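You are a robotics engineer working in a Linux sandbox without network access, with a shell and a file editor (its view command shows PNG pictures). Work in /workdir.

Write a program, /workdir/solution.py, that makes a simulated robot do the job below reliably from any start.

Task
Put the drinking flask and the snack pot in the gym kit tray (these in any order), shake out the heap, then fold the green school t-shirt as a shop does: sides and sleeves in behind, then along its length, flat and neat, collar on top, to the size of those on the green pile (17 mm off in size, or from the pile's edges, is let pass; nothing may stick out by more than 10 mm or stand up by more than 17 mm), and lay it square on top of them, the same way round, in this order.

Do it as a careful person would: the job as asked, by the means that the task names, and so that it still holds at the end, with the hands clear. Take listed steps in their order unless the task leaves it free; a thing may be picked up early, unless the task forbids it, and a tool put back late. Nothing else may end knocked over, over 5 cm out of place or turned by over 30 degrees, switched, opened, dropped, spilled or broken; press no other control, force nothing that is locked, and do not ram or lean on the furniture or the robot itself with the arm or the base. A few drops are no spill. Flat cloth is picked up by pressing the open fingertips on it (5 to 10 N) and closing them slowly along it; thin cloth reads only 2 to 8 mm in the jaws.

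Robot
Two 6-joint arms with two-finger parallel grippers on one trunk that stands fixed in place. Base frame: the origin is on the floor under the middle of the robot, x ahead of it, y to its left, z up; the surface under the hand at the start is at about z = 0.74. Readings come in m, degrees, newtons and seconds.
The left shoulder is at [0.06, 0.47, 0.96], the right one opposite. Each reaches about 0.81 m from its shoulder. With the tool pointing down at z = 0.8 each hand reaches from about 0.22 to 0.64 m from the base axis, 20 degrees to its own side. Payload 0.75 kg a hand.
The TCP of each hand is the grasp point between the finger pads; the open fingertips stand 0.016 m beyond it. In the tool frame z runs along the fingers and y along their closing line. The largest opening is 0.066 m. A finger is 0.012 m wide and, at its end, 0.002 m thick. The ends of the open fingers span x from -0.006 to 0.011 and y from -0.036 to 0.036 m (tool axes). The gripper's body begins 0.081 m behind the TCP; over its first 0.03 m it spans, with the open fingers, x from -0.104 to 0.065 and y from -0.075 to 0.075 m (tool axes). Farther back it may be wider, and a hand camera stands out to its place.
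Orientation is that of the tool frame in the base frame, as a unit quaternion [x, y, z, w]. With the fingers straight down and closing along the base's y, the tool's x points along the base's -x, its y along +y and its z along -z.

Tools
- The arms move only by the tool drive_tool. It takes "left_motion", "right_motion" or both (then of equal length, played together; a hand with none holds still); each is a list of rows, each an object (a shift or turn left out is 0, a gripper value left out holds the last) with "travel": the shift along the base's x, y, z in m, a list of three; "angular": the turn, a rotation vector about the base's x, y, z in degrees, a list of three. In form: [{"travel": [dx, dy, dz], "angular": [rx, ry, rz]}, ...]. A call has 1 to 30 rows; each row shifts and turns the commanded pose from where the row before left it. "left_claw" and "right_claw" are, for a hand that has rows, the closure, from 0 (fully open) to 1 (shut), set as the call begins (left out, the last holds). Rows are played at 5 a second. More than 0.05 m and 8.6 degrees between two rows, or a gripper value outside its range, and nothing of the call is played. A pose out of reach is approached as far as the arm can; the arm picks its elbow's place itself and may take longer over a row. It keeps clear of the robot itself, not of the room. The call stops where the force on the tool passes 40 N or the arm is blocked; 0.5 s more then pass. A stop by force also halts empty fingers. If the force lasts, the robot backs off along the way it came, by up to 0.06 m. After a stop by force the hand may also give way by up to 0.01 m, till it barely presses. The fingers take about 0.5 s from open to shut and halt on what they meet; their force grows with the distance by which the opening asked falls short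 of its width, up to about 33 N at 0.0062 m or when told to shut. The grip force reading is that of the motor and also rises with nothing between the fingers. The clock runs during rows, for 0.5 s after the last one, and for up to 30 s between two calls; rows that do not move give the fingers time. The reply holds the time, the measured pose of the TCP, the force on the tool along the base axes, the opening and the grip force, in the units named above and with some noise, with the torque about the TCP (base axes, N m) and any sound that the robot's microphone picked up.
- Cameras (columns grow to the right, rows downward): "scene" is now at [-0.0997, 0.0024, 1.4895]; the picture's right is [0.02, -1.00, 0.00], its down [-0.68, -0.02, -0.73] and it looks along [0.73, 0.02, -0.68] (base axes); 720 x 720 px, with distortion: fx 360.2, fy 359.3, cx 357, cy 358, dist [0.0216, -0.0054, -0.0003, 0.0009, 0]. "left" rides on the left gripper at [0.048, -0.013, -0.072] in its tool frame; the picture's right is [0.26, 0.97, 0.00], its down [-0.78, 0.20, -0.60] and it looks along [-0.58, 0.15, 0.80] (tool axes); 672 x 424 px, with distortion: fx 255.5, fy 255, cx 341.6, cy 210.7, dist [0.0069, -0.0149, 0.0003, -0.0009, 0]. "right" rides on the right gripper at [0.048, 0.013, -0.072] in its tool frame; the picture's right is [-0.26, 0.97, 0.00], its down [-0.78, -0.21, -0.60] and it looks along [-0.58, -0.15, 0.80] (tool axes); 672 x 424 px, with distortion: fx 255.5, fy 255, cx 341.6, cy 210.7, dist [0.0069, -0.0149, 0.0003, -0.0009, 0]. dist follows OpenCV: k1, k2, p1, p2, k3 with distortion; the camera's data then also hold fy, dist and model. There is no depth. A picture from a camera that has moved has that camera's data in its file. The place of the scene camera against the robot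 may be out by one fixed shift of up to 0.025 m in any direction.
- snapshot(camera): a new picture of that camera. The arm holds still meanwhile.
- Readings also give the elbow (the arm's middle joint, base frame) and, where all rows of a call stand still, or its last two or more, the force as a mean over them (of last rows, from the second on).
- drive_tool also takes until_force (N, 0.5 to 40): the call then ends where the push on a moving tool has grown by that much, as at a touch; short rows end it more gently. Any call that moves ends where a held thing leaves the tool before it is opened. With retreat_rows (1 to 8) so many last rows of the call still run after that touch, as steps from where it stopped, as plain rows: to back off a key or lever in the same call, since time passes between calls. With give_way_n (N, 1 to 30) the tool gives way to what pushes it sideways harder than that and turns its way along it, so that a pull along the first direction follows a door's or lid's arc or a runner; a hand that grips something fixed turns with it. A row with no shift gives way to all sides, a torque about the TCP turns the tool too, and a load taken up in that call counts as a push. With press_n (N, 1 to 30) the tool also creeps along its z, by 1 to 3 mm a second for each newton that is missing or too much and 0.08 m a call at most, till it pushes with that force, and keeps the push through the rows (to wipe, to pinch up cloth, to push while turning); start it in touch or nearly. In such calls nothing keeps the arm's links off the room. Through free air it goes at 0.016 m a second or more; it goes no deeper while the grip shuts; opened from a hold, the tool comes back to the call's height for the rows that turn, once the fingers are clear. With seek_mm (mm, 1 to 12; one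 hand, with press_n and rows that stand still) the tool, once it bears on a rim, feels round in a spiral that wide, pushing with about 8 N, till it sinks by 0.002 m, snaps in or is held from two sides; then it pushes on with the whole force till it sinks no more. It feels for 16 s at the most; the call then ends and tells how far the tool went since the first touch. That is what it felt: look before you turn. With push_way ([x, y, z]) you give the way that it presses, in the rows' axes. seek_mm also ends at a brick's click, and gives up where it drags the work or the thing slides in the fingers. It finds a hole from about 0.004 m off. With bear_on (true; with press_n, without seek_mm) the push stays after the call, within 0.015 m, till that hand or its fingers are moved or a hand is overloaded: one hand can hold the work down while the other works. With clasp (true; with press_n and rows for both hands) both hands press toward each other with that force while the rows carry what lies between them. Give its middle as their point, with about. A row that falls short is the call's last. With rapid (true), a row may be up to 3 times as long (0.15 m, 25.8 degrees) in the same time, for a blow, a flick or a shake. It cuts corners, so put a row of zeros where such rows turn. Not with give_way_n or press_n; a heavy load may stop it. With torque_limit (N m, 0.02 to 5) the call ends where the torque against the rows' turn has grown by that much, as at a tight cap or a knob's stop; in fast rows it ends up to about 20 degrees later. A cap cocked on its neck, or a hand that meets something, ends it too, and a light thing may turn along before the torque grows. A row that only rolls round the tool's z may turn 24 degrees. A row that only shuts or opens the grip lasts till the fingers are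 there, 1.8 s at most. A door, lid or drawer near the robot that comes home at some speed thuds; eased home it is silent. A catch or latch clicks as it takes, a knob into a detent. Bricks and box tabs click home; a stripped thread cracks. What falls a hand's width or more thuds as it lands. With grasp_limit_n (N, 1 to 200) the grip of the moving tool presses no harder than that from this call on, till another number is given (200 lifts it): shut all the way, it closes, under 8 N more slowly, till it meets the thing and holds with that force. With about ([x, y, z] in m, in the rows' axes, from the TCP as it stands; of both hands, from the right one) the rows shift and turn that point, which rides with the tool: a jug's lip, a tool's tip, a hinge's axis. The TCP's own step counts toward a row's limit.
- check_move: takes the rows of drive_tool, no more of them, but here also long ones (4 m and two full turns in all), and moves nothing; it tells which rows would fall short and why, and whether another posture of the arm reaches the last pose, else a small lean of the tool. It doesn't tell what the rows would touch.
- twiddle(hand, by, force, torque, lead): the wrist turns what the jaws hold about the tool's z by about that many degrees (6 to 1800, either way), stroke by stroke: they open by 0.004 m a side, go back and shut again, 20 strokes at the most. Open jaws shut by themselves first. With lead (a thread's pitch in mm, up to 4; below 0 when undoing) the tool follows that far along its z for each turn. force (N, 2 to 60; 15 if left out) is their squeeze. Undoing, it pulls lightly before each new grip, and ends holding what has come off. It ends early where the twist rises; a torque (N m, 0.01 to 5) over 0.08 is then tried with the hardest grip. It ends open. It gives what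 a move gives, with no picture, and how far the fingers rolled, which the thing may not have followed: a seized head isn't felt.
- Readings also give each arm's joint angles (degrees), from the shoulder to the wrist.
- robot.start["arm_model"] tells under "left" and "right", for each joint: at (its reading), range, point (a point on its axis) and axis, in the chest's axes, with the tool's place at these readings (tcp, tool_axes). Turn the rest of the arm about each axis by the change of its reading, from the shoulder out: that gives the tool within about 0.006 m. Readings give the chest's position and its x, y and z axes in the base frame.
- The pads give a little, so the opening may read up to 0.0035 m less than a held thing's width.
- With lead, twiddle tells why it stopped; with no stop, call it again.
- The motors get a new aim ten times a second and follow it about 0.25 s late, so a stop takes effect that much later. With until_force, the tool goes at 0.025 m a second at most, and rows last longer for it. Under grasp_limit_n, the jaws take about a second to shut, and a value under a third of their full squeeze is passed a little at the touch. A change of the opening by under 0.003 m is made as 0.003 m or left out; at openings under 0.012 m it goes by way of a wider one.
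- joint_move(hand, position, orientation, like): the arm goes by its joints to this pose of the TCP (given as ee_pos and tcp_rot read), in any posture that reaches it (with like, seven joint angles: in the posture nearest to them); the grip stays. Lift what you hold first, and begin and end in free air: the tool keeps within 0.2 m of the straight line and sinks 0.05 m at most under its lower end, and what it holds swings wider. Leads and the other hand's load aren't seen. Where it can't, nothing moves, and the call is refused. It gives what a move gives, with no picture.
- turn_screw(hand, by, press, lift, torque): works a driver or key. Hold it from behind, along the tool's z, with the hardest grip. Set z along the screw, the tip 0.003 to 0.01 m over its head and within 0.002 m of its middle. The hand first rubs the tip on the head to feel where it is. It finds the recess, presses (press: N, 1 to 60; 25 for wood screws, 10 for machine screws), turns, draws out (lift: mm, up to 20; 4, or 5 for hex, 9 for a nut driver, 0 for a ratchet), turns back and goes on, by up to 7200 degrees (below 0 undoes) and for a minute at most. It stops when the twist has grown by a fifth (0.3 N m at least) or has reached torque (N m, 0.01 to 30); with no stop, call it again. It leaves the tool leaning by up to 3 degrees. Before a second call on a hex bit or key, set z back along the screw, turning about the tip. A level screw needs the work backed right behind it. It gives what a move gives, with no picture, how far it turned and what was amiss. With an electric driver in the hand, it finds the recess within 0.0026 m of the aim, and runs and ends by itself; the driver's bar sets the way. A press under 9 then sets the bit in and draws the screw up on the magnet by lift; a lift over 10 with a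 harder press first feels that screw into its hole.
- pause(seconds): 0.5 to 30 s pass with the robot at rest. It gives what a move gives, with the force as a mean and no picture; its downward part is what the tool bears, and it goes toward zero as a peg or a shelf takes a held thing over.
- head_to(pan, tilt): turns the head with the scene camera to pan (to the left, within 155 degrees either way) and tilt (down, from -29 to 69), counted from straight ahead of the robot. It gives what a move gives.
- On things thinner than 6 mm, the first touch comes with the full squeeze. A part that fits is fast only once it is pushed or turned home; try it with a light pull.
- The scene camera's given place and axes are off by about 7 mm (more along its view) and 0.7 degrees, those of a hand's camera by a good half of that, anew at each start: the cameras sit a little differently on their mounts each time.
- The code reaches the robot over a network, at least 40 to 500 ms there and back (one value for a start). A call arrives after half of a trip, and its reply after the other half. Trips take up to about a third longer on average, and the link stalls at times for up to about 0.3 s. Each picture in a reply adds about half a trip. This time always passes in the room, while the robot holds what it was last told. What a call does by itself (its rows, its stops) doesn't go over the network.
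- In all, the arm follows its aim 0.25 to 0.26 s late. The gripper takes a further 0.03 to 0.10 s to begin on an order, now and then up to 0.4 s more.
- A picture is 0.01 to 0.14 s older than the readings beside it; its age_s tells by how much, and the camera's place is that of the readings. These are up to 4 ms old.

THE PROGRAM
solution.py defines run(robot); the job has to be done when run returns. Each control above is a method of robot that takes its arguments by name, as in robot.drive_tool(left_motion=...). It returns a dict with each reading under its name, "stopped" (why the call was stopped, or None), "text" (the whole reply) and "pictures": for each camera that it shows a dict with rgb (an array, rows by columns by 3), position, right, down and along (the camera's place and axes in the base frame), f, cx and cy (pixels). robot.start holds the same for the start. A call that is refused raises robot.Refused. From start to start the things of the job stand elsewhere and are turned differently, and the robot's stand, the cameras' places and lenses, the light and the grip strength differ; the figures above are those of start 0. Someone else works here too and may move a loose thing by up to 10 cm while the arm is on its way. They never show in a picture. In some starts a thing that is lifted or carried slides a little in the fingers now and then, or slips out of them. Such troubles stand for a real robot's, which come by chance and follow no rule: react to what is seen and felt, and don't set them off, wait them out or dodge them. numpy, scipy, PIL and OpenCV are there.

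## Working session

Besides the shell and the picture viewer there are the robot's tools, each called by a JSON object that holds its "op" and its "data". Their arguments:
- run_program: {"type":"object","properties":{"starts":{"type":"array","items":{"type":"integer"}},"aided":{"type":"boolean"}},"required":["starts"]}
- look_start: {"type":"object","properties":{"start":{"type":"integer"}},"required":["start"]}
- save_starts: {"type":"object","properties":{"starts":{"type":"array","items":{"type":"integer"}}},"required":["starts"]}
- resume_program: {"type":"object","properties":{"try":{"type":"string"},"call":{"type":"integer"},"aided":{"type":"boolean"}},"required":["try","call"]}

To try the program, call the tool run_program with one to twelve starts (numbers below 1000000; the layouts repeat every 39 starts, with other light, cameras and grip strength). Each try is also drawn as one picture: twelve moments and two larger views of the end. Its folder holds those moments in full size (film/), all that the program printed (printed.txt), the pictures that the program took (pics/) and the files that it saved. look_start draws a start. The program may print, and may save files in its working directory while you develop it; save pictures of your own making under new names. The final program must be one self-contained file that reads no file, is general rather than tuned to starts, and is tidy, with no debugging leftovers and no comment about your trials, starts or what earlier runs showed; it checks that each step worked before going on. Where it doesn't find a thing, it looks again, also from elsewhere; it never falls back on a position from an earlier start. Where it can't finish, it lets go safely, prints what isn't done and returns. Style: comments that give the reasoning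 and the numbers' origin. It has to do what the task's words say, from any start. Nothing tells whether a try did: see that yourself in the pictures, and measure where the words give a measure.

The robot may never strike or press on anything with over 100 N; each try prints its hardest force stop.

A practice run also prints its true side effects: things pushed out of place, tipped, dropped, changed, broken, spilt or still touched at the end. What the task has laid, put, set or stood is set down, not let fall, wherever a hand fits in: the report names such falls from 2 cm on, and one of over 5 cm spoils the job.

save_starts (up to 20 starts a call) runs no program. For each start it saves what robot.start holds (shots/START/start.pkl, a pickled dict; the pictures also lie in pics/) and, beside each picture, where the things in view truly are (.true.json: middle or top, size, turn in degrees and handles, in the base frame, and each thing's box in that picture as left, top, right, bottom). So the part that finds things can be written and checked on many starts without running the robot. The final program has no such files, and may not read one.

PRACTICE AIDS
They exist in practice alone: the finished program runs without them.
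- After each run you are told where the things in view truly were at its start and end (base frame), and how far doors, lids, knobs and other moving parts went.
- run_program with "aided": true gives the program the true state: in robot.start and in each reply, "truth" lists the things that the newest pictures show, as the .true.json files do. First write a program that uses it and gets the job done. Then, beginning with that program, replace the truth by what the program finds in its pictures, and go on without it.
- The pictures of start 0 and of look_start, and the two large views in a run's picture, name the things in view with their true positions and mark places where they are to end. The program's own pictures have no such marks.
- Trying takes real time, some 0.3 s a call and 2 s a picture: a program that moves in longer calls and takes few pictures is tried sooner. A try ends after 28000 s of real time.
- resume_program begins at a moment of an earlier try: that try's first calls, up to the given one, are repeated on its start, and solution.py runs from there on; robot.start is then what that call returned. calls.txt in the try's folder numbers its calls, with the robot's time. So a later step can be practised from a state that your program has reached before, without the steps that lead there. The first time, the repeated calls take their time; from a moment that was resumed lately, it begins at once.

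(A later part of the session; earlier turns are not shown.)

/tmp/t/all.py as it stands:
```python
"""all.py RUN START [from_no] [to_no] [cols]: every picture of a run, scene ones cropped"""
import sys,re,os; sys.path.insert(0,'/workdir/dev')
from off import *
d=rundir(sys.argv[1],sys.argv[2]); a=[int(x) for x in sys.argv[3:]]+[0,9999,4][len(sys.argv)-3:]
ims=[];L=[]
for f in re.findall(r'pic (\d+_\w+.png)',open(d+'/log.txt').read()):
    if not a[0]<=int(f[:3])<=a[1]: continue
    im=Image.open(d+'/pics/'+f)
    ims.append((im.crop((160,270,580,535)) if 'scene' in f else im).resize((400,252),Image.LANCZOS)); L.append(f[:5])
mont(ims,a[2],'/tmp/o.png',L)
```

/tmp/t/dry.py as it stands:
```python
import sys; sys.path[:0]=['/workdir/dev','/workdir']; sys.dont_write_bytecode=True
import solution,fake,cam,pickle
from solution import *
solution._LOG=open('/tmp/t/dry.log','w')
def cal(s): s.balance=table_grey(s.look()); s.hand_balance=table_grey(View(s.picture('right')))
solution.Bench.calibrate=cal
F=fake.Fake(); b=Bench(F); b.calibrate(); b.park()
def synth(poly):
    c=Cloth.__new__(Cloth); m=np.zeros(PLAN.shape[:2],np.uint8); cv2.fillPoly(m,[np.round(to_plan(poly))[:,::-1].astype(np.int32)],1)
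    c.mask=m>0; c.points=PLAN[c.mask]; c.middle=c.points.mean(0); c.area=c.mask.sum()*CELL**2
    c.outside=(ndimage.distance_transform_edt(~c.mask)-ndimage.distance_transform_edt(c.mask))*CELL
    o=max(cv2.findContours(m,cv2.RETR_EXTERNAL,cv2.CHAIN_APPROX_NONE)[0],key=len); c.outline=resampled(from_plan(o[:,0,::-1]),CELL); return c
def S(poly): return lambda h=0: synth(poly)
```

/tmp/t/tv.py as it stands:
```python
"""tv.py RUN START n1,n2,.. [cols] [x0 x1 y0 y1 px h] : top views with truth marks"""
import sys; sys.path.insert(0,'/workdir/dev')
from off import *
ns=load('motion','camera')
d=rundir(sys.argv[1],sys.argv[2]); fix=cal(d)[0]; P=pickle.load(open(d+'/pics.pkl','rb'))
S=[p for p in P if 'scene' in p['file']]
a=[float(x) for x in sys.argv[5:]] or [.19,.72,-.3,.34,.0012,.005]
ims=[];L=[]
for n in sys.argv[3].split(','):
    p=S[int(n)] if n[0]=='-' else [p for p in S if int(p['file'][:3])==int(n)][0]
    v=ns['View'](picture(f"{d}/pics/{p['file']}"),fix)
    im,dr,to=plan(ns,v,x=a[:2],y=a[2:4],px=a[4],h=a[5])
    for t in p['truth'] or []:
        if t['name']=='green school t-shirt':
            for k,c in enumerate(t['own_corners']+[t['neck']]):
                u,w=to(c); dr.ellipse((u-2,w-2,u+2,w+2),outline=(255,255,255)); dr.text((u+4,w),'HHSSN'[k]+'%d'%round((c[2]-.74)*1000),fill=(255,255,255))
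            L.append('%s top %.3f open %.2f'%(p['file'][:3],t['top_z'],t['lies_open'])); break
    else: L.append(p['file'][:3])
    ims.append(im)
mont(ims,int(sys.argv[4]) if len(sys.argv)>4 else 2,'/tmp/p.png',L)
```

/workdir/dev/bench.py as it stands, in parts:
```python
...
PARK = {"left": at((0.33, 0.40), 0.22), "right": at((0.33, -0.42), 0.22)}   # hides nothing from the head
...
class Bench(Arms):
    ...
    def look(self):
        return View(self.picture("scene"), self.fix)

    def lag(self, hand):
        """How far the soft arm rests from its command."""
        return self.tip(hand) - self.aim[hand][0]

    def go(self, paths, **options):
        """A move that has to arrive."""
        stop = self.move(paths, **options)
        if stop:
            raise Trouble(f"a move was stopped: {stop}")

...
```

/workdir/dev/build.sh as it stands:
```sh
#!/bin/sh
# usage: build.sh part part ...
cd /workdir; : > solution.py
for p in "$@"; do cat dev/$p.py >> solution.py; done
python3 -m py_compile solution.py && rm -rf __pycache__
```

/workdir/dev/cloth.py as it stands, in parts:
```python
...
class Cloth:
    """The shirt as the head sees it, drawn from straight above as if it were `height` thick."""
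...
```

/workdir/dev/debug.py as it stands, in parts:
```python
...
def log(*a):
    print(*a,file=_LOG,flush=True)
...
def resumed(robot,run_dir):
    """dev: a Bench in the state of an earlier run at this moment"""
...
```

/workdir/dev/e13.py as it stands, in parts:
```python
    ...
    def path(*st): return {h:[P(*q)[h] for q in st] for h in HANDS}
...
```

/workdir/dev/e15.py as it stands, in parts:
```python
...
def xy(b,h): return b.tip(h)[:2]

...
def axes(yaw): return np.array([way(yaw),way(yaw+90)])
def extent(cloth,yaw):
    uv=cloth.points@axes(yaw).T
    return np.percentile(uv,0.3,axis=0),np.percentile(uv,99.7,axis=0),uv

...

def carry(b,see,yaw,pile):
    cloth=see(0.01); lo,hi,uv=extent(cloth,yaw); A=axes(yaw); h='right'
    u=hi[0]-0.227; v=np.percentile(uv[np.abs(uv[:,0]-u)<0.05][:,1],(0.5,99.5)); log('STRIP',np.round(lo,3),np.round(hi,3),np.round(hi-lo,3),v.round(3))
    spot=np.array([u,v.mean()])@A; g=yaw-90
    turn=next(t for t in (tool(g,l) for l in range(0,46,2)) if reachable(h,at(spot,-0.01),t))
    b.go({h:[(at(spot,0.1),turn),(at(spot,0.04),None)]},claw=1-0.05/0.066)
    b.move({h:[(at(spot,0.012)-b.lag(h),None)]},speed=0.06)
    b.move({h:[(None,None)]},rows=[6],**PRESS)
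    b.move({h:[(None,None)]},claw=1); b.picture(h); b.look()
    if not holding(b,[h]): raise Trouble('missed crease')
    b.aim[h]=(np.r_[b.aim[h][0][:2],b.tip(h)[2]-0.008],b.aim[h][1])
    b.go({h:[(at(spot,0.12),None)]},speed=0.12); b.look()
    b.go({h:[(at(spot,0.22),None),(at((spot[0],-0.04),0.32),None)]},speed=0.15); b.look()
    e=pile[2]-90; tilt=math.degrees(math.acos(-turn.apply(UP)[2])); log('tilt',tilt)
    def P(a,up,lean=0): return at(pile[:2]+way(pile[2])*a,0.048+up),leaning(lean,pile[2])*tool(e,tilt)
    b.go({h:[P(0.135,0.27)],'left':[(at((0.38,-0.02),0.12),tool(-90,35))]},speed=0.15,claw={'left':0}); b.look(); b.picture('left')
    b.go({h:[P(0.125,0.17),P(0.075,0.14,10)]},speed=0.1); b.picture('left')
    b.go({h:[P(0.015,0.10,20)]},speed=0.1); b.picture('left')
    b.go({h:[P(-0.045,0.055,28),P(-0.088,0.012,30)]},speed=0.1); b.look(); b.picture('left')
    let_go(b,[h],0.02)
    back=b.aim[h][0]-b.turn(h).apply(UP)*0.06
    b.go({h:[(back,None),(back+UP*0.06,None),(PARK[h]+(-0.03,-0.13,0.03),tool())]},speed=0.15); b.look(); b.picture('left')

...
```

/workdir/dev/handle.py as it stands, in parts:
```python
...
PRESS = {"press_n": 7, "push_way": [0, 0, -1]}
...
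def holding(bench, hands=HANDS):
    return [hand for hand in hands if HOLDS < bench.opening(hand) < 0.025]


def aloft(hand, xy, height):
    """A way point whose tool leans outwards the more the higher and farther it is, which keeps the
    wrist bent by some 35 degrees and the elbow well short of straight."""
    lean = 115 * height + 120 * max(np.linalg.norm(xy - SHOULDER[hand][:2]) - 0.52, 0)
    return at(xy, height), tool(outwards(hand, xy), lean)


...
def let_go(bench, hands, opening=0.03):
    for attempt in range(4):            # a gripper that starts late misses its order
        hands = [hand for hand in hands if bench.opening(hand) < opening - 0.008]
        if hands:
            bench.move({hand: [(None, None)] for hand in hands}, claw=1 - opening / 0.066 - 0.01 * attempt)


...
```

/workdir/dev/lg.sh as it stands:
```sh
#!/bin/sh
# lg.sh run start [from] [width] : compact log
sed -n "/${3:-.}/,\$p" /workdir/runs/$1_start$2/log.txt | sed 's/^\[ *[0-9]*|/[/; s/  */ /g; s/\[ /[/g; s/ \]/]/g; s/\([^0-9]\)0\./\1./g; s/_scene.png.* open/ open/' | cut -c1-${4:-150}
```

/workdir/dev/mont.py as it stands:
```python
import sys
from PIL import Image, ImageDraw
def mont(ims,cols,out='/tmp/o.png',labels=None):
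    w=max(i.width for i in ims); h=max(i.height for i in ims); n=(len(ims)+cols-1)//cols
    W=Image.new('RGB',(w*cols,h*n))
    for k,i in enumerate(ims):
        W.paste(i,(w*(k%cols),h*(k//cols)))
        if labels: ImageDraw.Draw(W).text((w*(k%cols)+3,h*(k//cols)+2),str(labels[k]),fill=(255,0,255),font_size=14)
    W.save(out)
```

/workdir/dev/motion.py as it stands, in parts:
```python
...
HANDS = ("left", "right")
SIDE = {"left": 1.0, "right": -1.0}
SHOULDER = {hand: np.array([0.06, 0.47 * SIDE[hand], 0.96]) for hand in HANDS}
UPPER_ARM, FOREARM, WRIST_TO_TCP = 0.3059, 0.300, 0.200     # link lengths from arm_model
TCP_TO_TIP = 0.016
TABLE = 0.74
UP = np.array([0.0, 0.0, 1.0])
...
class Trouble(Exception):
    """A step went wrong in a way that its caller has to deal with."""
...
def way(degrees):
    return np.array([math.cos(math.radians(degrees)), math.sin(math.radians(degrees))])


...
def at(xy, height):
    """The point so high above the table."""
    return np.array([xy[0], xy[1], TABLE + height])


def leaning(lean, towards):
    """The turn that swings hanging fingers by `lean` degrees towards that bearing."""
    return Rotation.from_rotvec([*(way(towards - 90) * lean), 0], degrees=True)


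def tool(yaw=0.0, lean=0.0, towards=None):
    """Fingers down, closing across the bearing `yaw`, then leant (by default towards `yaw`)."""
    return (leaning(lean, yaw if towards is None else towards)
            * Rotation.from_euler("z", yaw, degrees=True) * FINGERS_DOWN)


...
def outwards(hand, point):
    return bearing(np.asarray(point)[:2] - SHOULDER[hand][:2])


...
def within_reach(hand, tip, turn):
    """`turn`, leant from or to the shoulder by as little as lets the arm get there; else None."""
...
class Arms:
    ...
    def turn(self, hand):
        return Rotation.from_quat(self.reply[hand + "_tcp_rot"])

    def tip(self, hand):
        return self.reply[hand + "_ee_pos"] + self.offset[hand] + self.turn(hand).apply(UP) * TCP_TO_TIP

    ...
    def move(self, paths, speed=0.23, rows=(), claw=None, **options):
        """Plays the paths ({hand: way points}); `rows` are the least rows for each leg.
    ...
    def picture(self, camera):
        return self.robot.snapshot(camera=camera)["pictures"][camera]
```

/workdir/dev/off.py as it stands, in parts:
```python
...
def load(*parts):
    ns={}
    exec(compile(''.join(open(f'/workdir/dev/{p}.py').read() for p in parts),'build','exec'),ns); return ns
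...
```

View /tmp/o.png

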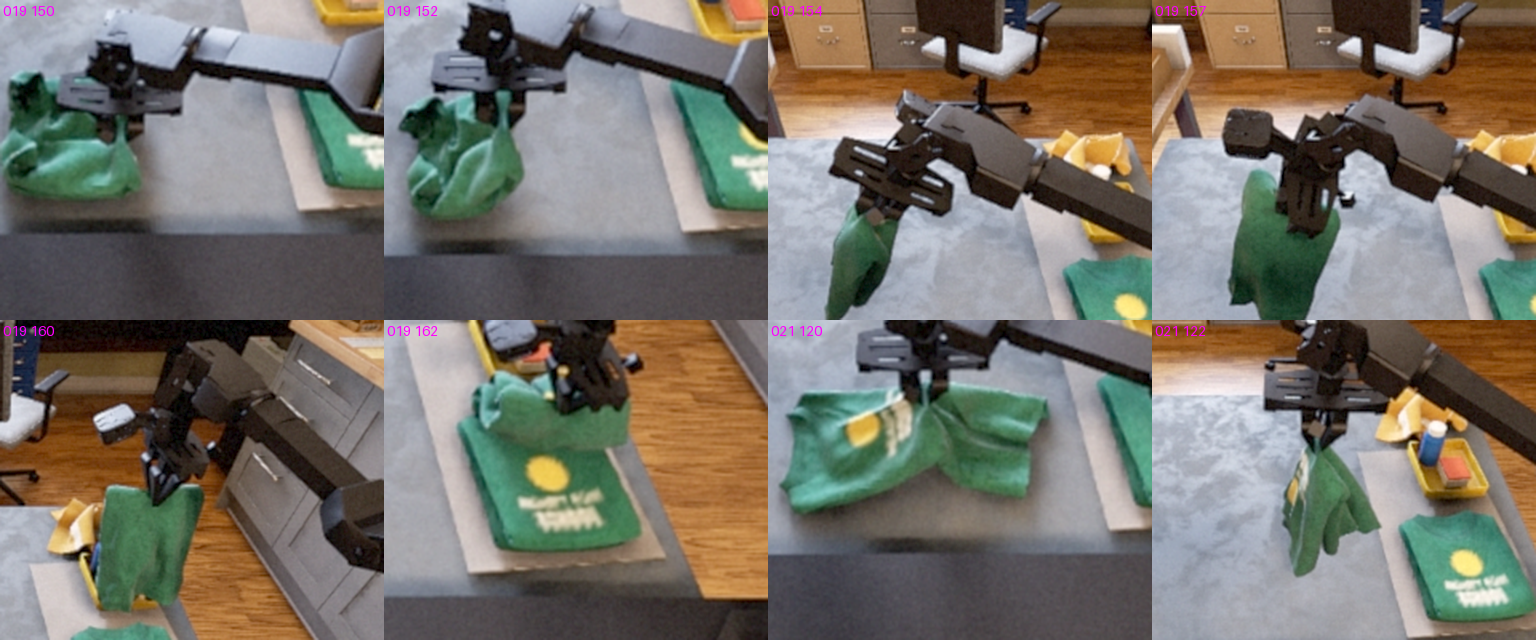

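```bash
cd /workdir; grep -n ' 16[6-9]\.' runs/021_start43/calls.txt; python3 - <<'E'
import pickle,glob
d=pickle.load(open(sorted(glob.glob('shots/*/start.pkl'))[0],'rb'))
print([j['range'] for j in d['arm_model']['right']['joints']] if 'joints' in d['arm_model']['right'] else d['arm_model']['right'])
s=open('dev/e15.py').read()
head=s[:s.index('def carry')]
open('dev/e16.py','w').write(head+'''
def press_shut(b,poses,opening,thick=0.012):
    """poses: hand: (xy, turn)"""
    b.go({h:[(at(p,0.1),t),(at(p,0.04),None)] for h,(p,t) in poses.items()},claw=1-opening/0.066)
    b.move({h:[(at(p,thick)-b.lag(h),None)] for h,(p,t) in poses.items()},speed=0.06)
    still={h:[(None,None)] for h in poses}
    b.move(still,rows=[6],**PRESS); b.move(still,claw=1)
    for h in poses: b.aim[h]=(np.r_[b.aim[h][0][:2],b.tip(h)[2]-0.008],b.aim[h][1])
    if len(holding(b,poses))<len(poses): raise Trouble('missed')

def cross_fold(b,see,yaw):
    cloth=see(0.01); lo,hi,uv=extent(cloth,yaw); A=axes(yaw)
    u=hi[0]-0.227; v=np.percentile(uv[np.abs(uv[:,0]-u)<0.05][:,1],(0.5,99.5)); log('STRIP',np.round(lo,3),np.round(hi,3),np.round(hi-lo,3),v.round(3))
    spots={'left':np.array([u,v[0]+0.016])@A,'right':np.array([u,v[1]-0.016])@A}; g=yaw-90
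    turns={'left':within_reach('left',at(spots['left'],-0.01),tool(g)),'right':tool(g+180,14,g)}
    b.go({'right':[(at(spots['right']-A[0]*0.2,0.12),tool(g+90)),(at(spots['right']-A[0]*0.12,0.12),turns['right'])],'left':[(None,None),(at(spots['left']+A[0]*0.12,0.12),turns['left'])]})
    press_shut(b,{h:(spots[h],turns[h]) for h in HANDS},0.044); b.look(); b.picture('left')
    start={h:xy(b,h)-A[1]*SIDE[h]*0.002 for h in HANDS}
    def P(*st): return {h:[(at(start[h]+A[0]*d,z),leaning(l,yaw)*turns[h]) for d,z,l in st] for h in HANDS}
    b.go(P((0.03,0.12,0)),speed=0.15); b.look()
    b.go(P((0.10,0.22,15),(0.17,0.25,25)),speed=0.15); b.look()
    b.go(P((0.165,0.20,25),(0.11,0.16,20),(0.05,0.10,10),(0.0,0.045,0),(-0.035,0.016,0)),speed=0.15); b.look()
    let_go(b,HANDS,0.02)
    b.go({h:[(b.aim[h][0]+np.r_[-A[0]*0.02,0.025],None),(b.aim[h][0]+np.r_[-A[0]*0.02,0.09],None),(at((0.36,0.3*SIDE[h]),0.16),tool(g+(90 if h=='right' else 0)))] for h in HANDS})

def carry(b,see,yaw,pile):
    cloth=see(0.018); lo,hi,uv=extent(cloth,yaw); A=axes(yaw); h='right'
    v=np.percentile(uv[uv[:,0]<lo[0]+0.06][:,1],(1,99)).mean(); u=np.percentile(uv[np.abs(uv[:,1]-v)<0.02][:,0],0.5)
    log('PACKET',np.round(lo,3),np.round(hi,3),np.round(hi-lo,3),round(u,3))
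    spot=np.array([u+0.016,v])@A; g=yaw-90
    press_shut(b,{h:(spot,tool(g))},0.06,0.02); b.picture(h); b.look()
    b.go({h:[(at(spot+A[0]*0.01,0.11),None),(at(spot+A[0]*0.04,0.22),None),(at(spot,0.32),None)]},speed=0.12); b.look()
    e=pile[2]-90
    def P(a,up,lean=0): return at(pile[:2]+way(pile[2])*a,0.048+up),leaning(lean,pile[2])*tool(e)
    b.go({h:[P(0.135,0.27)],'left':[(at((0.38,-0.02),0.12),tool(-90,35))]},speed=0.15,claw={'left':0}); b.look(); b.picture('left')
    b.go({h:[P(0.135,0.165),P(0.075,0.15,10)]},speed=0.1); b.picture('left')
    b.go({h:[P(0.02,0.115,20)]},speed=0.1); b.picture('left'); b.look()
    b.go({h:[P(-0.025,0.07,25),P(-0.06,0.03,22),P(-0.088,0.012,17)]},speed=0.1); b.look(); b.picture('left')
    let_go(b,[h],0.03)
    back=b.aim[h][0]-b.turn(h).apply(UP)*0.06
    b.go({h:[(back,None),(back+UP*0.06,None),(PARK[h]+(-0.03,-0.13,0.03),tool())]},speed=0.15); b.look(); b.picture('left')

@guarded
def run(robot):
    b=resumed(robot,'021_start43'); pile=np.array([0.373,-0.312,6.0])
    def see(h=0.005): return Cloth(b.look(),b.balance,pile,h)
    cross_fold(b,see,93.6); carry(b,see,93.6,pile)
''')
E
dev/build.sh motion camera things bench stow cloth handle debug e16
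cat > /tmp/t/d16.py <<'E'
exec(open('/tmp/t/dry.py').read())
polys=[[(.293,-.16),(.472,-.15),(.445,.268),(.267,.257)],[(.283,-.02),(.463,-.01),(.45,.21),(.27,.2)]]
def see(h=0): return synth(np.array(polys.pop(0)))
b.go({h:[aloft(h,np.array([0.33,0.34*SIDE[h]+0.02]),0.15)] for h in HANDS})
cross_fold(b,see,93.6); carry(b,see,93.6,np.array([.373,-.312,6]))
E
cd /tmp/t && python3 d16.py; sed 's/^\[ *0|//; s/ F=[^]]*\]//g; s/e=[^]]*\] //g; s/  */ /g' dry.log | grep -v pic
```

```text
88:88 166.3 s drive_tool
89:89 166.4 s snapshot
90:90 169.2 s drive_tool
{'at': [10.49, 3.96, 0.0, 90.49, -0.09, 86.4, 10.39], 'range': [[-175.0, 175.0], [-104.0, 70.0], [0.0, 0.0], [2.0, 178.0], [-175.0, 175.0], [-105.0, 126.0], [-175.0, 175.0]], 'point': [[0.06, -0.47, -0.0481], [0.06, -0.47, 0.0], [0.06, -0.47, 0.0], [0.1388, -0.4554, 0.2952], [0.3349, -0.4191, 0.2796], [0.4329, -0.401, 0.2719], [0.4314, -0.4014, 0.1672]], 'axis': [[0.0, 0.0, 1.0], [-0.182, 0.9833, 0.0], [0.0, 0.0, 0.0], [-0.182, 0.9833, 0.0], [0.9803, 0.1815, -0.0776], [-0.1821, 0.9833, -0.0015], [-0.0143, -0.0042, -0.9999]], 'slides': [False, False, False, False, False, False, False], 'tcp': [0.4301, -0.4018, 0.0722], 'tool_axes': [[-0.9999, -0.001, 0.0135], [-0.0011, 1.0, -0.0042], [-0.0135, -0.0042, -0.9999]]}
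 2.6] park L [0.33 0.4 0.96] l=0 w=66.0 R [ 0.33 -0.42 0.96] l=0 w=66.0 
 4.4] <module> L [0.33 0.36 0.89] l=17 w=66.0 R [ 0.33 -0.32 0.89] l=17 w=66.0 
STRIP [-0.178 -0.462] [ 0.24 -0.282] [0.418 0.18 ] [-0.462 -0.282]
 9.0] cross_fold R [ 0.304 -0.088 0.86 ] l=14 w=66.0 L [0.437 0.161 0.86 ] l=0 w=66.0 
 10.8] press_shut L [0.444 0.041 0.78 ] l=0 w=44.0 R [0.297 0.031 0.78 ] l=14 w=44.0 
 12.2] press_shut L [0.444 0.041 0.752] l=0 w=44.0 R [0.297 0.031 0.752] l=14 w=44.0 
 14.2] press_shut L [0.444 0.041 0.752] l=0 w=44.0 R [0.297 0.031 0.752] l=14 w=44.0 
 15.2] press_shut L [0.444 0.041 0.752] l=0 w=3.0 R [0.297 0.031 0.752] l=14 w=3.0 
 16.8] cross_fold L [0.444 0.071 0.868] l=0 w=3.0 R [0.293 0.061 0.868] l=14 w=3.0 
 19.2] cross_fold L [0.436 0.211 0.998] l=25 w=3.0 R [0.284 0.201 0.998] l=44 w=3.0 
 22.6] cross_fold L [0.448 0.006 0.764] l=5 w=3.0 R [ 0.297 -0.004 0.764] l=14 w=3.0 
 23.6] let_go L [0.448 0.006 0.764] l=5 w=20.0 R [ 0.297 -0.004 0.764] l=14 w=20.0 
 27.2] cross_fold L [0.36 0.3 0.908] l=0 w=20.0 R [ 0.36 -0.3 0.908] l=0 w=20.0 
PACKET [-0.039 -0.462] [ 0.182 -0.281] [0.221 0.181] -0.038
 30.6] press_shut R [0.371 0.001 0.788] l=0 w=60.0 
 32.0] press_shut R [0.371 0.001 0.76 ] l=0 w=60.0 
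 34.0] press_shut R [0.371 0.001 0.76 ] l=0 w=60.0 
 35.0] press_shut R [0.371 0.001 0.76 ] l=0 w=3.0 
 38.8] carry R [3.710e-01 1.000e-03 1.068e+00] l=17 w=3.0 
 42.0] carry R [ 0.507 -0.298 1.066] l=0 w=3.0 L [ 0.38 -0.02 0.868] l=35 w=66.0 
 44.8] carry R [ 0.448 -0.304 0.946] l=10 w=3.0 
 46.4] carry R [ 0.393 -0.31 0.911] l=20 w=3.0 
 49.0] carry R [ 0.285 -0.321 0.808] l=17 w=3.0 
 50.0] let_go R [ 0.285 -0.321 0.808] l=17 w=30.0 
 53.8] carry R [ 0.3 -0.55 0.998] l=0 w=30.0 
```

```bash
cd /workdir; sed -i "s/b.go({h:\[(at(spot+A\[0\]\*0.01,0.11),None),(at(spot+A\[0\]\*0.04,0.22),None),(at(spot,0.32),None)\]},speed=0.12)/b.go({h:[(at(spot,0.11),None),(at(spot-A[0]*0.01,0.22),None),(at(spot-A[0]*0.08,0.31),None)]},speed=0.12)/" dev/e16.py; dev/build.sh motion camera things bench stow cloth handle debug e16; cd /tmp/t && python3 d16.py; grep carry dry.log | head -1 | cut -c1-100
```

```text
[   0| 38.8] carry        R [ 0.376 -0.079  1.058] e=[0 0 8] l=0 F=[0 0 0] w=3.0 
```

{"op": "resume_program", "data": {"try": "021_start43", "call": 88, "aided": true}}

```text
start 43: the program ran to its end; ended at 223 s after 40 calls; force stops 0; side effects: none; picture: runs/022_start43/film.png
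truly, at the start (base frame, m): drinking flask middle [0.646, -0.21, 0.797], turned -85.0 degrees; gym tray top [0.614, -0.34, 0.75], turned -85.0 degrees; snack pot middle [0.558, -0.217, 0.762], turned -85.0 degrees; green school t-shirt middle [0.463, 0.159, 0.772], its own corners (two of the hem, then the upper outer ends) [[0.384, 0.155, 0.741], [0.456, 0.163, 0.741], [0.512, 0.061, 0.741], [0.408, 0.236, 0.741]], the middle of its top edge [0.547, 0.137, 0.745], 20% lying open; folded green t-shirt middle [0.373, -0.312, 0.777], turned -84.0 degrees; folded green t-shirt middle [0.385, -0.304, 0.756], turned -87.0 degrees; pile board middle [0.473, -0.299, 0.743], turned -85.0 degrees; gym kit tray middle [0.614, -0.34, 0.761], turned -85.0 degrees
truly, at the end (base frame, m): drinking flask middle [0.648, -0.31, 0.801], turned -85.0 degrees; gym tray top [0.614, -0.34, 0.75], turned -85.0 degrees; snack pot middle [0.598, -0.351, 0.766], turned -85.0 degrees; green school t-shirt middle [0.394, -0.303, 0.806], its own corners (two of the hem, then the upper outer ends) [[0.435, -0.258, 0.789], [0.453, -0.322, 0.797], [0.52, -0.348, 0.752], [0.47, -0.27, 0.792]], the middle of its top edge [0.49, -0.31, 0.784], 28% lying open; folded green t-shirt middle [0.373, -0.312, 0.777], turned -84.0 degrees; folded green t-shirt middle [0.385, -0.304, 0.756], turned -87.0 degrees; pile board middle [0.473, -0.299, 0.743], turned -85.0 degrees; gym kit tray middle [0.614, -0.34, 0.761], turned -85.0 degrees
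```

```bash
cd /workdir; dev/lg.sh 022 43 . 150 | grep -v '_left\|_right\|let_go'; python3 /tmp/t/all.py 022 43
```

```text
resume at 166.3 ['arm_model', 'chest axes', 'chest position', 'clock']
 pic 114 open .51 top .765
STRIP [-.179 -.459] [.24 -.281] [.419 .179] [-.455 -.285]
[171.1] cross_fold R [.306 -.091 .86] e=[-1 -4 0] l=12 F=[-3 -5 2] w=14.2 L [.426 .163 .86] e=[-4 2 0] l=0 F=[-8 6 0] w=13.7
[172.7] press_shut L [.435 .041 .782] e=[-2 0 2] l=0 F=[0 -1 3] w=43.7 R [.299 .031 .782] e=[0 -2 2] l=13 F=[0 1 3] w=44.2
[173.9] press_shut L [.436 .042 .75] e=[-4 2 0] l=0 F=[-3 5 3] w=43.7 R [.299 .031 .751] e=[0 -3 1] l=12 F=[-1 -4 4] w=44.2
[175.7] press_shut L [.438 .041 .743] e=[-2 0 -7] l=1 F=[-9 9 10] w=43.7 R [.302 .032 .742] e=[2 -2 -7] l=13 F=[-3 -9 11] w=43.9
[181.3] press_shut L [.441 .04 .743] e=[0 0 -7] l=1 F=[-5 5 10] w=6.5 R [.304 .033 .743] e=[4 0 -7] l=13 F=[1 -1 9] w=7.2
 pic 121 open .47 top .767
[183.3] cross_fold L [.437 .071 .846] e=[-4 1 -14] l=1 F=[12 -13 -3] w=6.2 R [.3 .057 .843] e=[0 -6 -17] l=12 F=[1 2 -5] w=7.0
 pic 124 open .37 top .865
[185.8] cross_fold L [.433 .206 .981] e=[1 -4 -9] l=25 F=[11 -12 1] w=6.0 R [.293 .2 .975] e=[2 -2 -15] l=42 F=[-3 -10 -3] w=6.7
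 pic 126 open .12 top .995
[189.3] cross_fold L [.443 .009 .756] e=[-2 4 0] l=4 F=[-6 8 4] w=6.0 R [.3 -.004 .75] e=[-4 -2 -6] l=12 F=[6 13 -1] w=6.7
 pic 128 open .31 top .776
[194.4] cross_fold L [.36 .299 .899] e=[0 -1 -1] l=1 F=[8 -4 -1] w=19.9 R [.36 -.299 .9] e=[0 1 0] l=2 F=[8 4 -2] w=19.7
 pic 131 open .32 top .777
PACKET [-.044 -.474] [.186 -.251] [.23 .224] -.045
[198.0] press_shut R [.373 -.008 .783] e=[0 -2 3] l=0 F=[1 0 3] w=59.5
[199.0] press_shut R [.373 -.007 .758] e=[-1 -4 1] l=0 F=[-4 -5 3] w=59.5
[200.8] press_shut R [.373 -.005 .743] e=[0 -2 -14] l=0 F=[-2 -6 7] w=59.5
[202.2] press_shut R [.372 -.003 .743] e=[-1 0 -14] l=1 F=[-8 -11 8] w=6.2
 pic 137 open .31 top .782
[206.2] carry R [.38 -.082 1.04] e=[2 3 -10] l=1 F=[12 15 5] w=6.0
 pic 139 open .11 top 1.063
[209.4] carry R [.507 -.298 1.062] e=[0 0 4] l=1 F=[-7 -3 -4] w=5.8 L [.379 -.015 .858] e=[-1 5 -2] l=35 F=[-7 7 1] w=65.8
 pic 141 open .13 top 1.084
[212.3] carry R [.447 -.304 .936] e=[-1 0 -2] l=9 F=[10 6 -1] w=5.8
[213.9] carry R [.391 -.311 .904] e=[-1 -1 1] l=19 F=[8 4 -2] w=5.8
 pic 147 open .2 top .926
[216.7] carry R [.287 -.321 .811] e=[2 0 11] l=18 F=[1 0 3] w=5.8
 pic 149 open .27 top .836
[222.6] carry R [.298 -.547 .996] e=[-2 3 6] l=1 F=[-5 2 -4] w=29.8
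 pic 153 open .28 top .835
```

View /tmp/o.png

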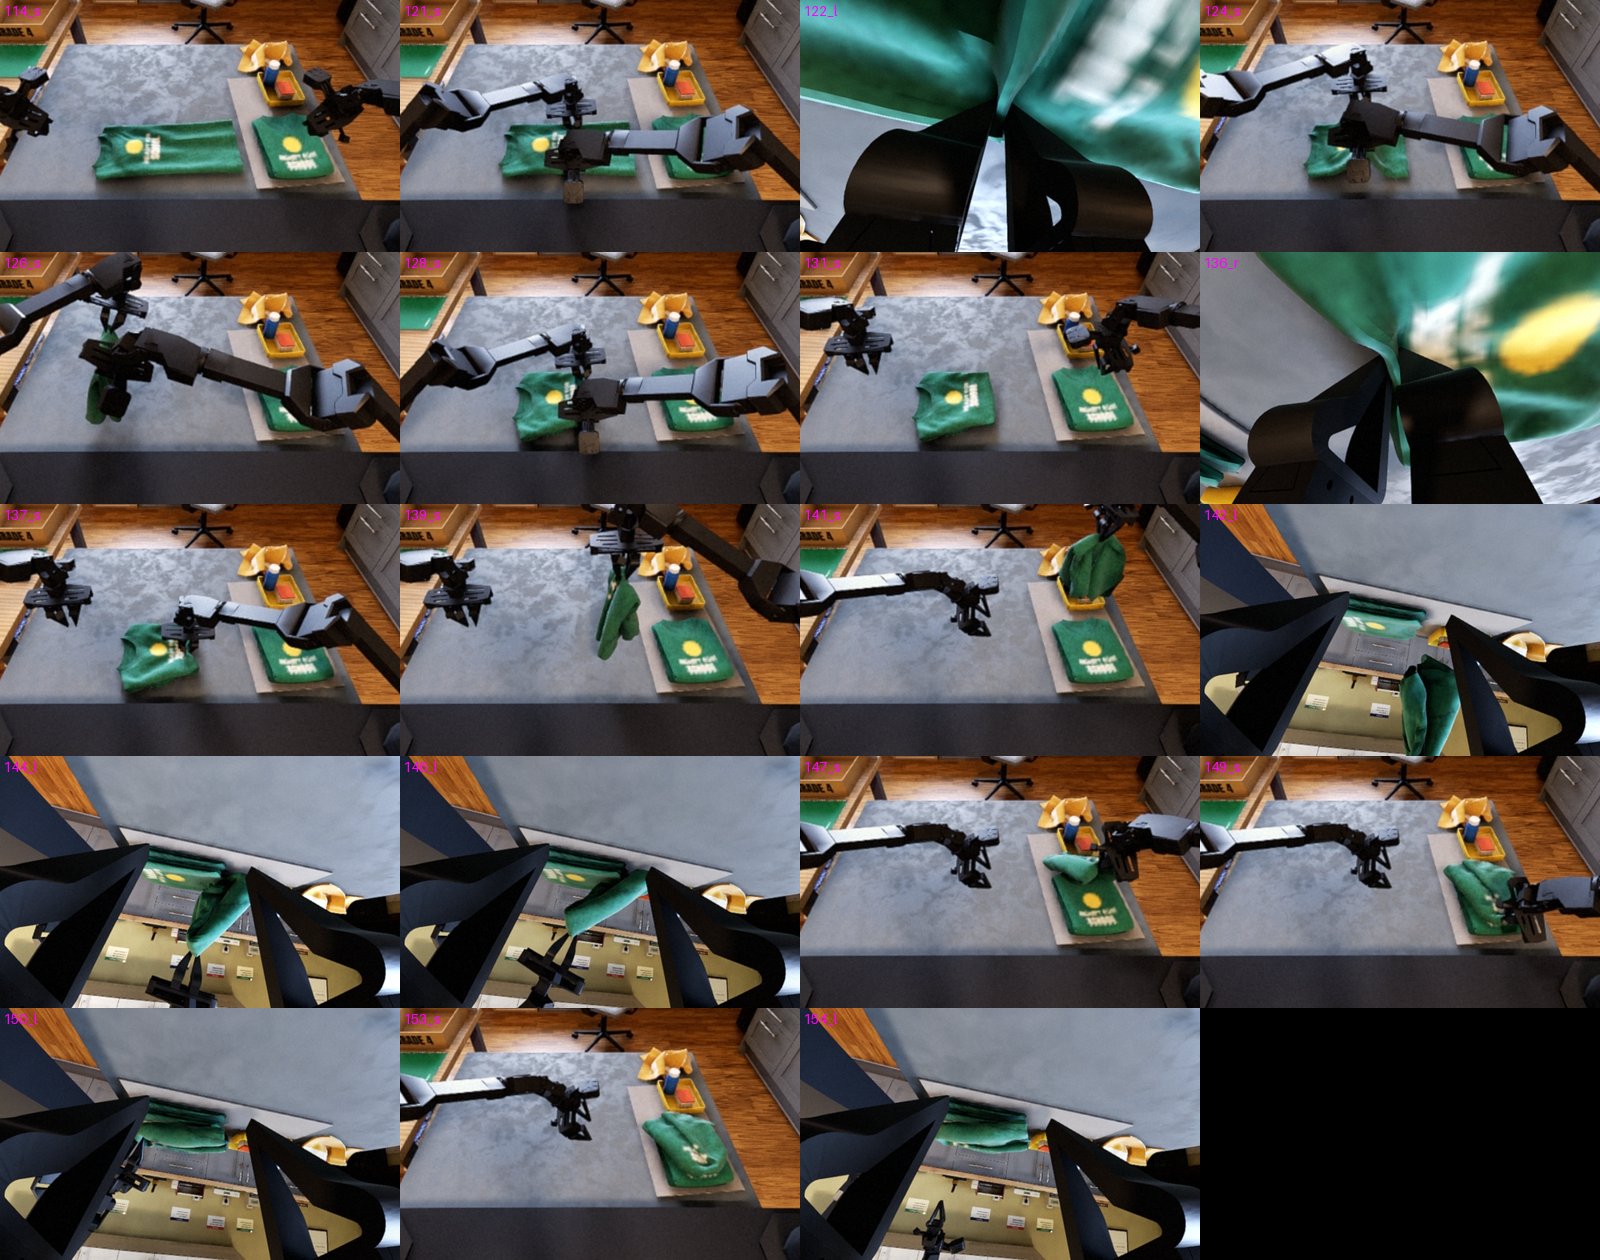

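```bash
cd /workdir; python3 /tmp/t/tv.py 022 43 114,131,137 3 .22 .52 -.2 .26 .0009 .015; python3 - <<'E'
import sys; sys.path.insert(0,'dev')
from off import *
ims=[Image.open('/tmp/p.png')]
row=Image.new('RGB',(1536,320))
for i,(r,f,box) in enumerate((('022','124',(250,370,430,520)),('022','126',(190,310,410,493)),('022','139',(270,280,490,463)),('022','141',(380,240,600,423)))):
    row.paste(Image.open(f'runs/{r}_start43/pics/{f}_scene.png').crop(box).resize((384,320),Image.LANCZOS).point(lambda v:255*(v/255)**.7),(384*i,0))
o=Image.new('RGB',(1536,320+ims[0].height)); o.paste(ims[0],(0,0)); o.paste(row,(0,ims[0].height)); o.save('/tmp/o.png')
import pickle
for p in pickle.load(open('runs/022_start43/pics.pkl','rb')):
    t=[t for t in p['truth'] if t['name'].startswith('green')]
    if t and 'scene' in p['file']: print(p['file'][:3],str([t[0]['own_corners'],t[0]['neck']]).replace(' ','').replace('0.','.'))
E
```

```text
114 [[[.345,-.158,.742],[.42,-.156,.742],[.321,.177,.745],[.363,.165,.746]],[.364,.262,.742]]
121 [[[.332,-.14,.742],[.417,-.143,.742],[.328,.16,.745],[.369,.148,.746]],[.371,.245,.742]]
124 [[[.328,-.059,.742],[.416,-.058,.742],[.323,.14,.748],[.364,.128,.746]],[.371,.231,.742]]
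126 [[[.3,.208,.798],[.416,.211,.79],[.338,.227,.83],[.349,.202,.818]],[.381,.251,.775]]
128 [[[.268,.133,.746],[.416,.167,.744],[.337,.154,.754],[.34,.147,.75]],[.368,.206,.742]]
131 [[[.269,.134,.746],[.416,.168,.744],[.338,.156,.753],[.341,.149,.749]],[.369,.207,.742]]
137 [[[.27,.121,.746],[.417,.152,.744],[.339,.142,.753],[.341,.135,.749]],[.371,.192,.742]]
139 [[[.337,-.096,.874],[.408,-.139,.846],[.391,-.103,.82],[.361,-.094,.876]],[.399,-.094,.836]]
141 [[[.478,-.254,.882],[.475,-.32,.862],[.534,-.386,.821],[.505,-.273,.878]],[.499,-.321,.857]]
147 [[[.456,-.261,.789],[.473,-.316,.789],[.533,-.37,.747],[.493,-.264,.769]],[.495,-.313,.748]]
149 [[[.436,-.257,.791],[.452,-.322,.797],[.521,-.347,.755],[.472,-.269,.793]],[.49,-.309,.785]]
153 [[[.435,-.258,.789],[.453,-.322,.797],[.52,-.348,.752],[.47,-.27,.792]],[.49,-.31,.784]]
```

View /tmp/o.png

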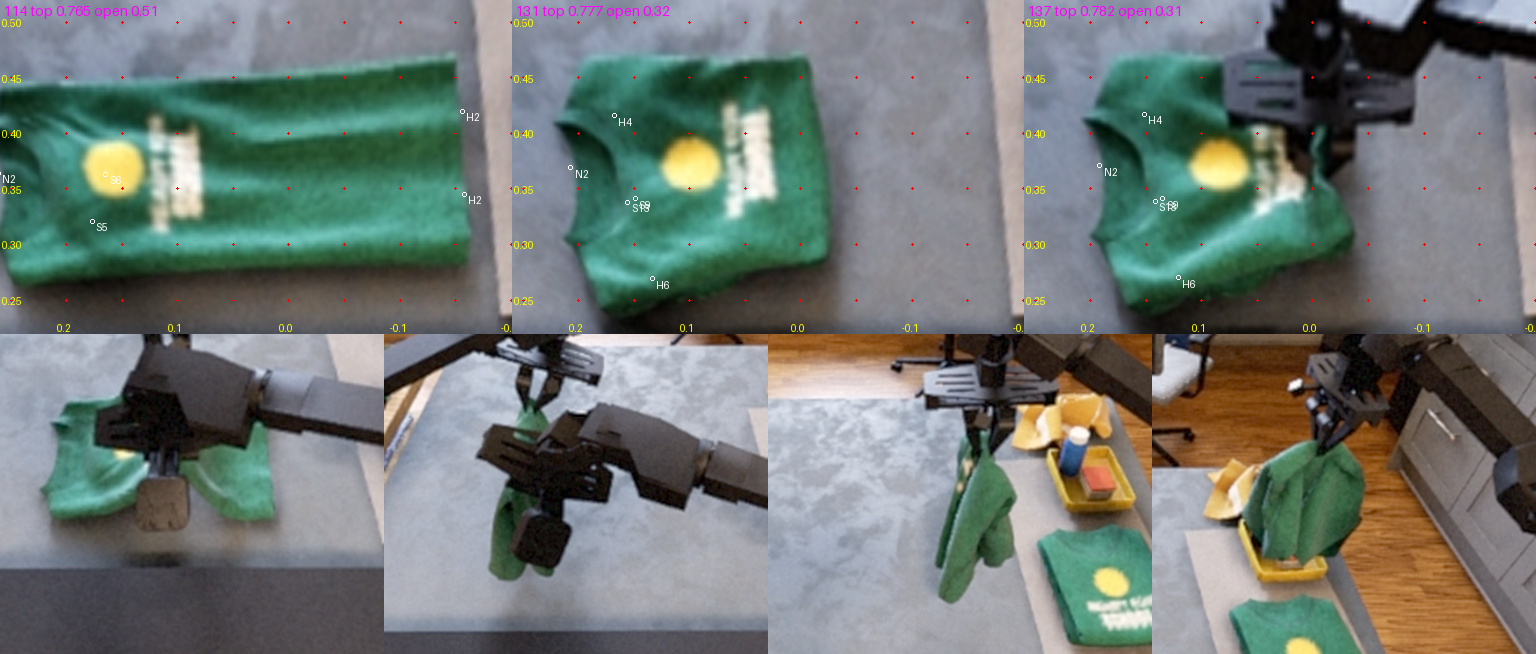

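```bash
cd /workdir; python3 - <<'E'
s=open('dev/e16.py').read()
head=s[:s.index('def cross_fold')]
open('dev/e17.py','w').write(head+'''
SLIDE={'press_n':3,'push_way':[0,0,-1]}
def turn_strip(b,see,yaw,end_y,end_yaw):
    cloth=see(0.01); lo,hi,uv=extent(cloth,yaw); A=axes(yaw); mid=(lo+hi)/2@A
    log('STRIP',np.round(lo,3),np.round(hi,3),np.round(hi-lo,3))
    def spots(c,yaw): return {h:c+way(yaw)*0.125*SIDE[h] for h in HANDS}
    def P(c,yaw,z): return {h:(at(p,z),tool(outwards(h,p),10)) for h,p in spots(c,yaw).items()}
    b.go({h:[P(mid,yaw,0.1)[h],P(mid,yaw,0.04)[h]] for h in HANDS},claw=1-0.03/0.066)
    b.move({h:[(P(mid,yaw,0.014)[h][0]-b.lag(h),None)] for h in HANDS},speed=0.06)
    b.move({h:[(None,None)] for h in HANDS},rows=[4],**SLIDE)
    for h in HANDS: b.aim[h]=(np.r_[b.aim[h][0][:2],b.tip(h)[2]-0.003],b.aim[h][1])
    z={h:b.aim[h][0][2]-TABLE for h in HANDS}; paths={h:[] for h in HANDS}
    for s in np.linspace(0,1,7)[1:]:
        t=math.radians(90*s); c=np.array([0.26+0.21*math.sin(t)+0.09*math.cos(t),end_y-0.09+0.21*math.cos(t)+0.09*math.sin(t)])
        c+=(mid-(0.35,end_y+0.12))*(1-s)
        for h in HANDS: paths[h].append(P(c,yaw+(end_yaw-yaw)*s,z[h])[h])
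    b.go(paths,speed=0.08,**SLIDE); b.look()
    b.go({h:[(b.aim[h][0]+UP*0.09,None),(at((0.33,end_y+0.25*SIDE[h]),0.16),tool(-60*SIDE[h],15))] for h in HANDS})

def fold_over(b,see,yaw):
    """yaw: from the collar to the hem"""
    cloth=see(0.008); lo,hi,uv=extent(cloth,yaw); A=axes(yaw)
    v=np.percentile(uv[np.abs(uv[:,0]-lo[0]-0.06)<0.025][:,1],(0.5,99.5)); log('STRIP',np.round(lo,3),np.round(hi,3),np.round(hi-lo,3),v.round(3))
    spots={'right':np.array([lo[0]+0.03,v[0]+0.018])@A,'left':np.array([lo[0]+0.03,v[1]-0.018])@A}
    turns={h:tool(yaw-90*SIDE[h],24) for h in HANDS}
    press_shut(b,{h:(spots[h],turns[h]) for h in HANDS},0.04); b.picture('left'); b.picture('right')
    def P(*st): return {h:[(at(spots[h]+A[0]*d+A[1]*SIDE[h]*0.002,z),None) for d,z in st] for h in HANDS}
    b.go(P((-0.02,0.08),(-0.04,0.19)),speed=0.13); b.look()
    b.go(P((0.02,0.16),(0.09,0.11)),speed=0.13); b.look()
    b.go(P((0.15,0.055),(0.183,0.02)),speed=0.1); b.look()
    let_go(b,HANDS,0.018)
    b.go({h:[(b.aim[h][0]+np.r_[A[0]*0.035,0.006],None),(b.aim[h][0]+np.r_[A[0]*0.04,0.09],None),(at((0.33,spots[h][1]+0.2*SIDE[h]),0.16),None)] for h in HANDS},speed=0.15)

def drag_on(b,see,yaw,pile):
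    cloth=see(0.018); lo,hi,uv=extent(cloth,yaw); A=axes(yaw); h='right'
    u=(lo[0]+hi[0])/2-0.005; v=np.percentile(uv[np.abs(uv[:,0]-u)<0.02][:,1],(0.5,99.5))
    log('PACKET',np.round(lo,3),np.round(hi,3),np.round(hi-lo,3),v.round(3))
    spot=np.array([u,v[0]+0.012])@A
    press_shut(b,{h:(spot,tool(yaw,12,yaw+90))},0.046,0.02); b.picture(h); b.look()
    B=axes(pile[2])
    def P(v,z,lean): return at(pile[:2]+np.array([-0.005,v])@B,z),tool(pile[2],lean,pile[2]+90)
    b.go({h:[(at(spot-A[1]*0.02,0.06),tool(yaw,25,yaw+90)),P(0.12,0.10,35)],'left':[(None,None),(at((0.42,0.16),0.16),tool(-90,25))]},speed=0.1,claw={'left':0}); b.look(); b.picture('left')
    b.go({h:[P(0.06,0.095,40)]},speed=0.08); b.look(); b.picture('left')
    b.go({h:[P(0.0,0.07,45)]},speed=0.08); b.look()
    b.go({h:[P(-0.075,0.058,45)]},speed=0.08); b.look()
    let_go(b,[h],0.03)
    back=b.aim[h][0]-b.turn(h).apply(UP)*0.06
    b.go({h:[(back,None),(back+UP*0.06,None),(PARK[h]+(-0.03,-0.13,0.03),tool())],'left':[(None,None),(None,None),(at((0.38,-0.02),0.12),tool(-90,35))]},speed=0.15); b.look(); b.picture('left')

@guarded
def run(robot):
    b=resumed(robot,'018_start43'); pile=np.array([0.373,-0.312,6.0])
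    def see(h=0.005): return Cloth(b.look(),b.balance,pile,h)
    turn_strip(b,see,90.5,-0.03,183); fold_over(b,see,3); drag_on(b,see,3,pile)
''')
E
dev/build.sh motion camera things bench stow cloth handle debug e17
cat > /tmp/t/d17.py <<'E'
exec(open('/tmp/t/dry.py').read())
polys=[[(.268,-.1),(.435,-.1),(.435,.32),(.268,.32)],[(.26,-.125),(.68,-.105),(.67,.065),(.255,.045)],[(.30,-.12),(.52,-.11),(.51,.06),(.295,.05)]]
def see(h=0): return synth(np.array(polys.pop(0)))
b.go({h:[aloft(h,np.array([0.33,0.34*SIDE[h]+0.02]),0.15)] for h in HANDS}); pile=np.array([0.373,-0.312,6.0])
turn_strip(b,see,90.5,-0.03,183); fold_over(b,see,3); drag_on(b,see,3,pile)
E
cd /tmp/t && python3 d17.py; sed 's/^\[ *0|//; s/ F=[^]]*\]//g; s/e=[^]]*\] //g; s/  */ /g' dry.log | grep -v pic
```

```text
 2.6] park L [0.33 0.4 0.96] l=0 w=66.0 R [ 0.33 -0.42 0.96] l=0 w=66.0 
 4.4] <module> L [0.33 0.36 0.89] l=17 w=66.0 R [ 0.33 -0.32 0.89] l=17 w=66.0 
STRIP [-0.103 -0.436] [ 0.317 -0.268] [0.42 0.168]
 7.0] turn_strip L [0.35 0.235 0.78 ] l=10 w=30.0 R [ 0.352 -0.015 0.78 ] l=10 w=30.0 
 8.4] turn_strip L [0.35 0.235 0.754] l=10 w=30.0 R [ 0.352 -0.015 0.754] l=10 w=30.0 
 10.0] turn_strip L [0.35 0.235 0.754] l=10 w=30.0 R [ 0.352 -0.015 0.754] l=10 w=30.0 
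 16.8] turn_strip L [ 0.345 -0.037 0.754] l=10 w=30.0 R [ 0.595 -0.023 0.754] l=30 w=30.0 
 20.6] turn_strip L [0.33 0.22 0.903] l=15 w=30.0 R [ 0.33 -0.28 0.903] l=15 w=30.0 
STRIP [ 0.255 -0.139] [0.673 0.03 ] [0.418 0.169] [-0.138 0.031]
 22.8] press_shut L [0.284 0.027 0.783] l=24 w=40.0 R [ 0.291 -0.105 0.783] l=24 w=40.0 
 24.2] press_shut L [0.284 0.027 0.752] l=24 w=40.0 R [ 0.291 -0.105 0.752] l=24 w=40.0 
 26.2] press_shut L [0.284 0.027 0.752] l=24 w=40.0 R [ 0.291 -0.105 0.752] l=24 w=40.0 
 27.2] press_shut L [0.284 0.027 0.752] l=24 w=3.0 R [ 0.291 -0.105 0.752] l=24 w=3.0 
 29.8] fold_over L [0.244 0.027 0.938] l=24 w=3.0 R [ 0.251 -0.109 0.938] l=24 w=3.0 
 32.0] fold_over L [0.374 0.034 0.858] l=24 w=3.0 R [ 0.381 -0.102 0.858] l=24 w=3.0 
 34.4] fold_over L [0.467 0.039 0.768] l=24 w=3.0 R [ 0.474 -0.097 0.768] l=24 w=3.0 
 35.4] let_go L [0.467 0.039 0.768] l=24 w=18.0 R [ 0.474 -0.097 0.768] l=24 w=18.0 
 39.2] fold_over L [0.33 0.227 0.908] l=24 w=18.0 R [ 0.33 -0.305 0.908] l=24 w=18.0 
PACKET [ 0.294 -0.137] [0.513 0.034] [0.219 0.171] [-0.136 0.034]
 42.6] press_shut R [ 0.405 -0.103 0.788] l=12 w=46.0 
 44.0] press_shut R [ 0.405 -0.103 0.76 ] l=12 w=46.0 
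 46.0] press_shut R [ 0.405 -0.103 0.76 ] l=12 w=46.0 
 47.0] press_shut R [ 0.405 -0.103 0.76 ] l=12 w=3.0 
 49.6] drag_on R [ 0.355 -0.193 0.848] l=35 w=3.0 L [0.42 0.16 0.908] l=25 w=66.0 
 51.2] drag_on R [ 0.362 -0.253 0.843] l=40 w=3.0 
 53.0] drag_on R [ 0.368 -0.313 0.818] l=45 w=3.0 
 54.8] drag_on R [ 0.376 -0.387 0.806] l=45 w=3.0 
 55.8] let_go R [ 0.376 -0.387 0.806] l=45 w=30.0 
 58.8] drag_on R [ 0.3 -0.55 0.998] l=0 w=30.0 L [ 0.38 -0.02 0.868] l=35 w=66.0 
```

```bash
cd /workdir; python3 - <<'E'
s=open('dev/e17.py').read()
s=s.replace("def P(c,yaw,z): return {h:(at(p,z),tool(outwards(h,p),10)) for h,p in spots(c,yaw).items()}","def P(c,yaw,z): return {h:(at(p,z),tool(yaw-135-50*SIDE[h],10,outwards(h,p))) for h,p in spots(c,yaw).items()}")
s=s.replace("claw=1-0.03/0.066)\n    b.move({h:[(P(mid","claw=1)\n    b.move({h:[(P(mid")
open('dev/e17.py','w').write(s)
E
dev/build.sh motion camera things bench stow cloth handle debug e17; cd /tmp/t && python3 d17.py; grep turn_strip dry.log | cut -c1-150
```

```text
[   0|  7.4] turn_strip   L [0.35  0.235 0.78 ] e=[0 0 0] l=10 F=[0 0 1] w=3.0 R [ 0.352 -0.015  0.78 ] e=[0 0 0] l=10 F=[0 0 0] w=3.0 
[   0|  8.8] turn_strip   L [0.35  0.235 0.754] e=[0 0 0] l=10 F=[0 0 1] w=3.0 R [ 0.352 -0.015  0.754] e=[0 0 0] l=10 F=[0 0 0] w=3.0 
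[   0| 10.4] turn_strip   L [0.35  0.235 0.754] e=[0 0 0] l=10 F=[0 0 1] w=3.0 R [ 0.352 -0.015  0.754] e=[0 0 0] l=10 F=[0 0 0] w=3.0 
[   0| 17.2] turn_strip   L [ 0.345 -0.037  0.754] e=[0 0 3] l=10 F=[0 0 1] w=3.0 R [ 0.595 -0.023  0.754] e=[0 0 3] l=30 F=[0 0 0] w=3.0 
[   0| 21.0] turn_strip   L [0.33  0.22  0.903] e=[0 0 3] l=15 F=[0 0 1] w=3.0 R [ 0.33  -0.28   0.903] e=[0 0 3] l=15 F=[0 0 0] w=3.0 
```

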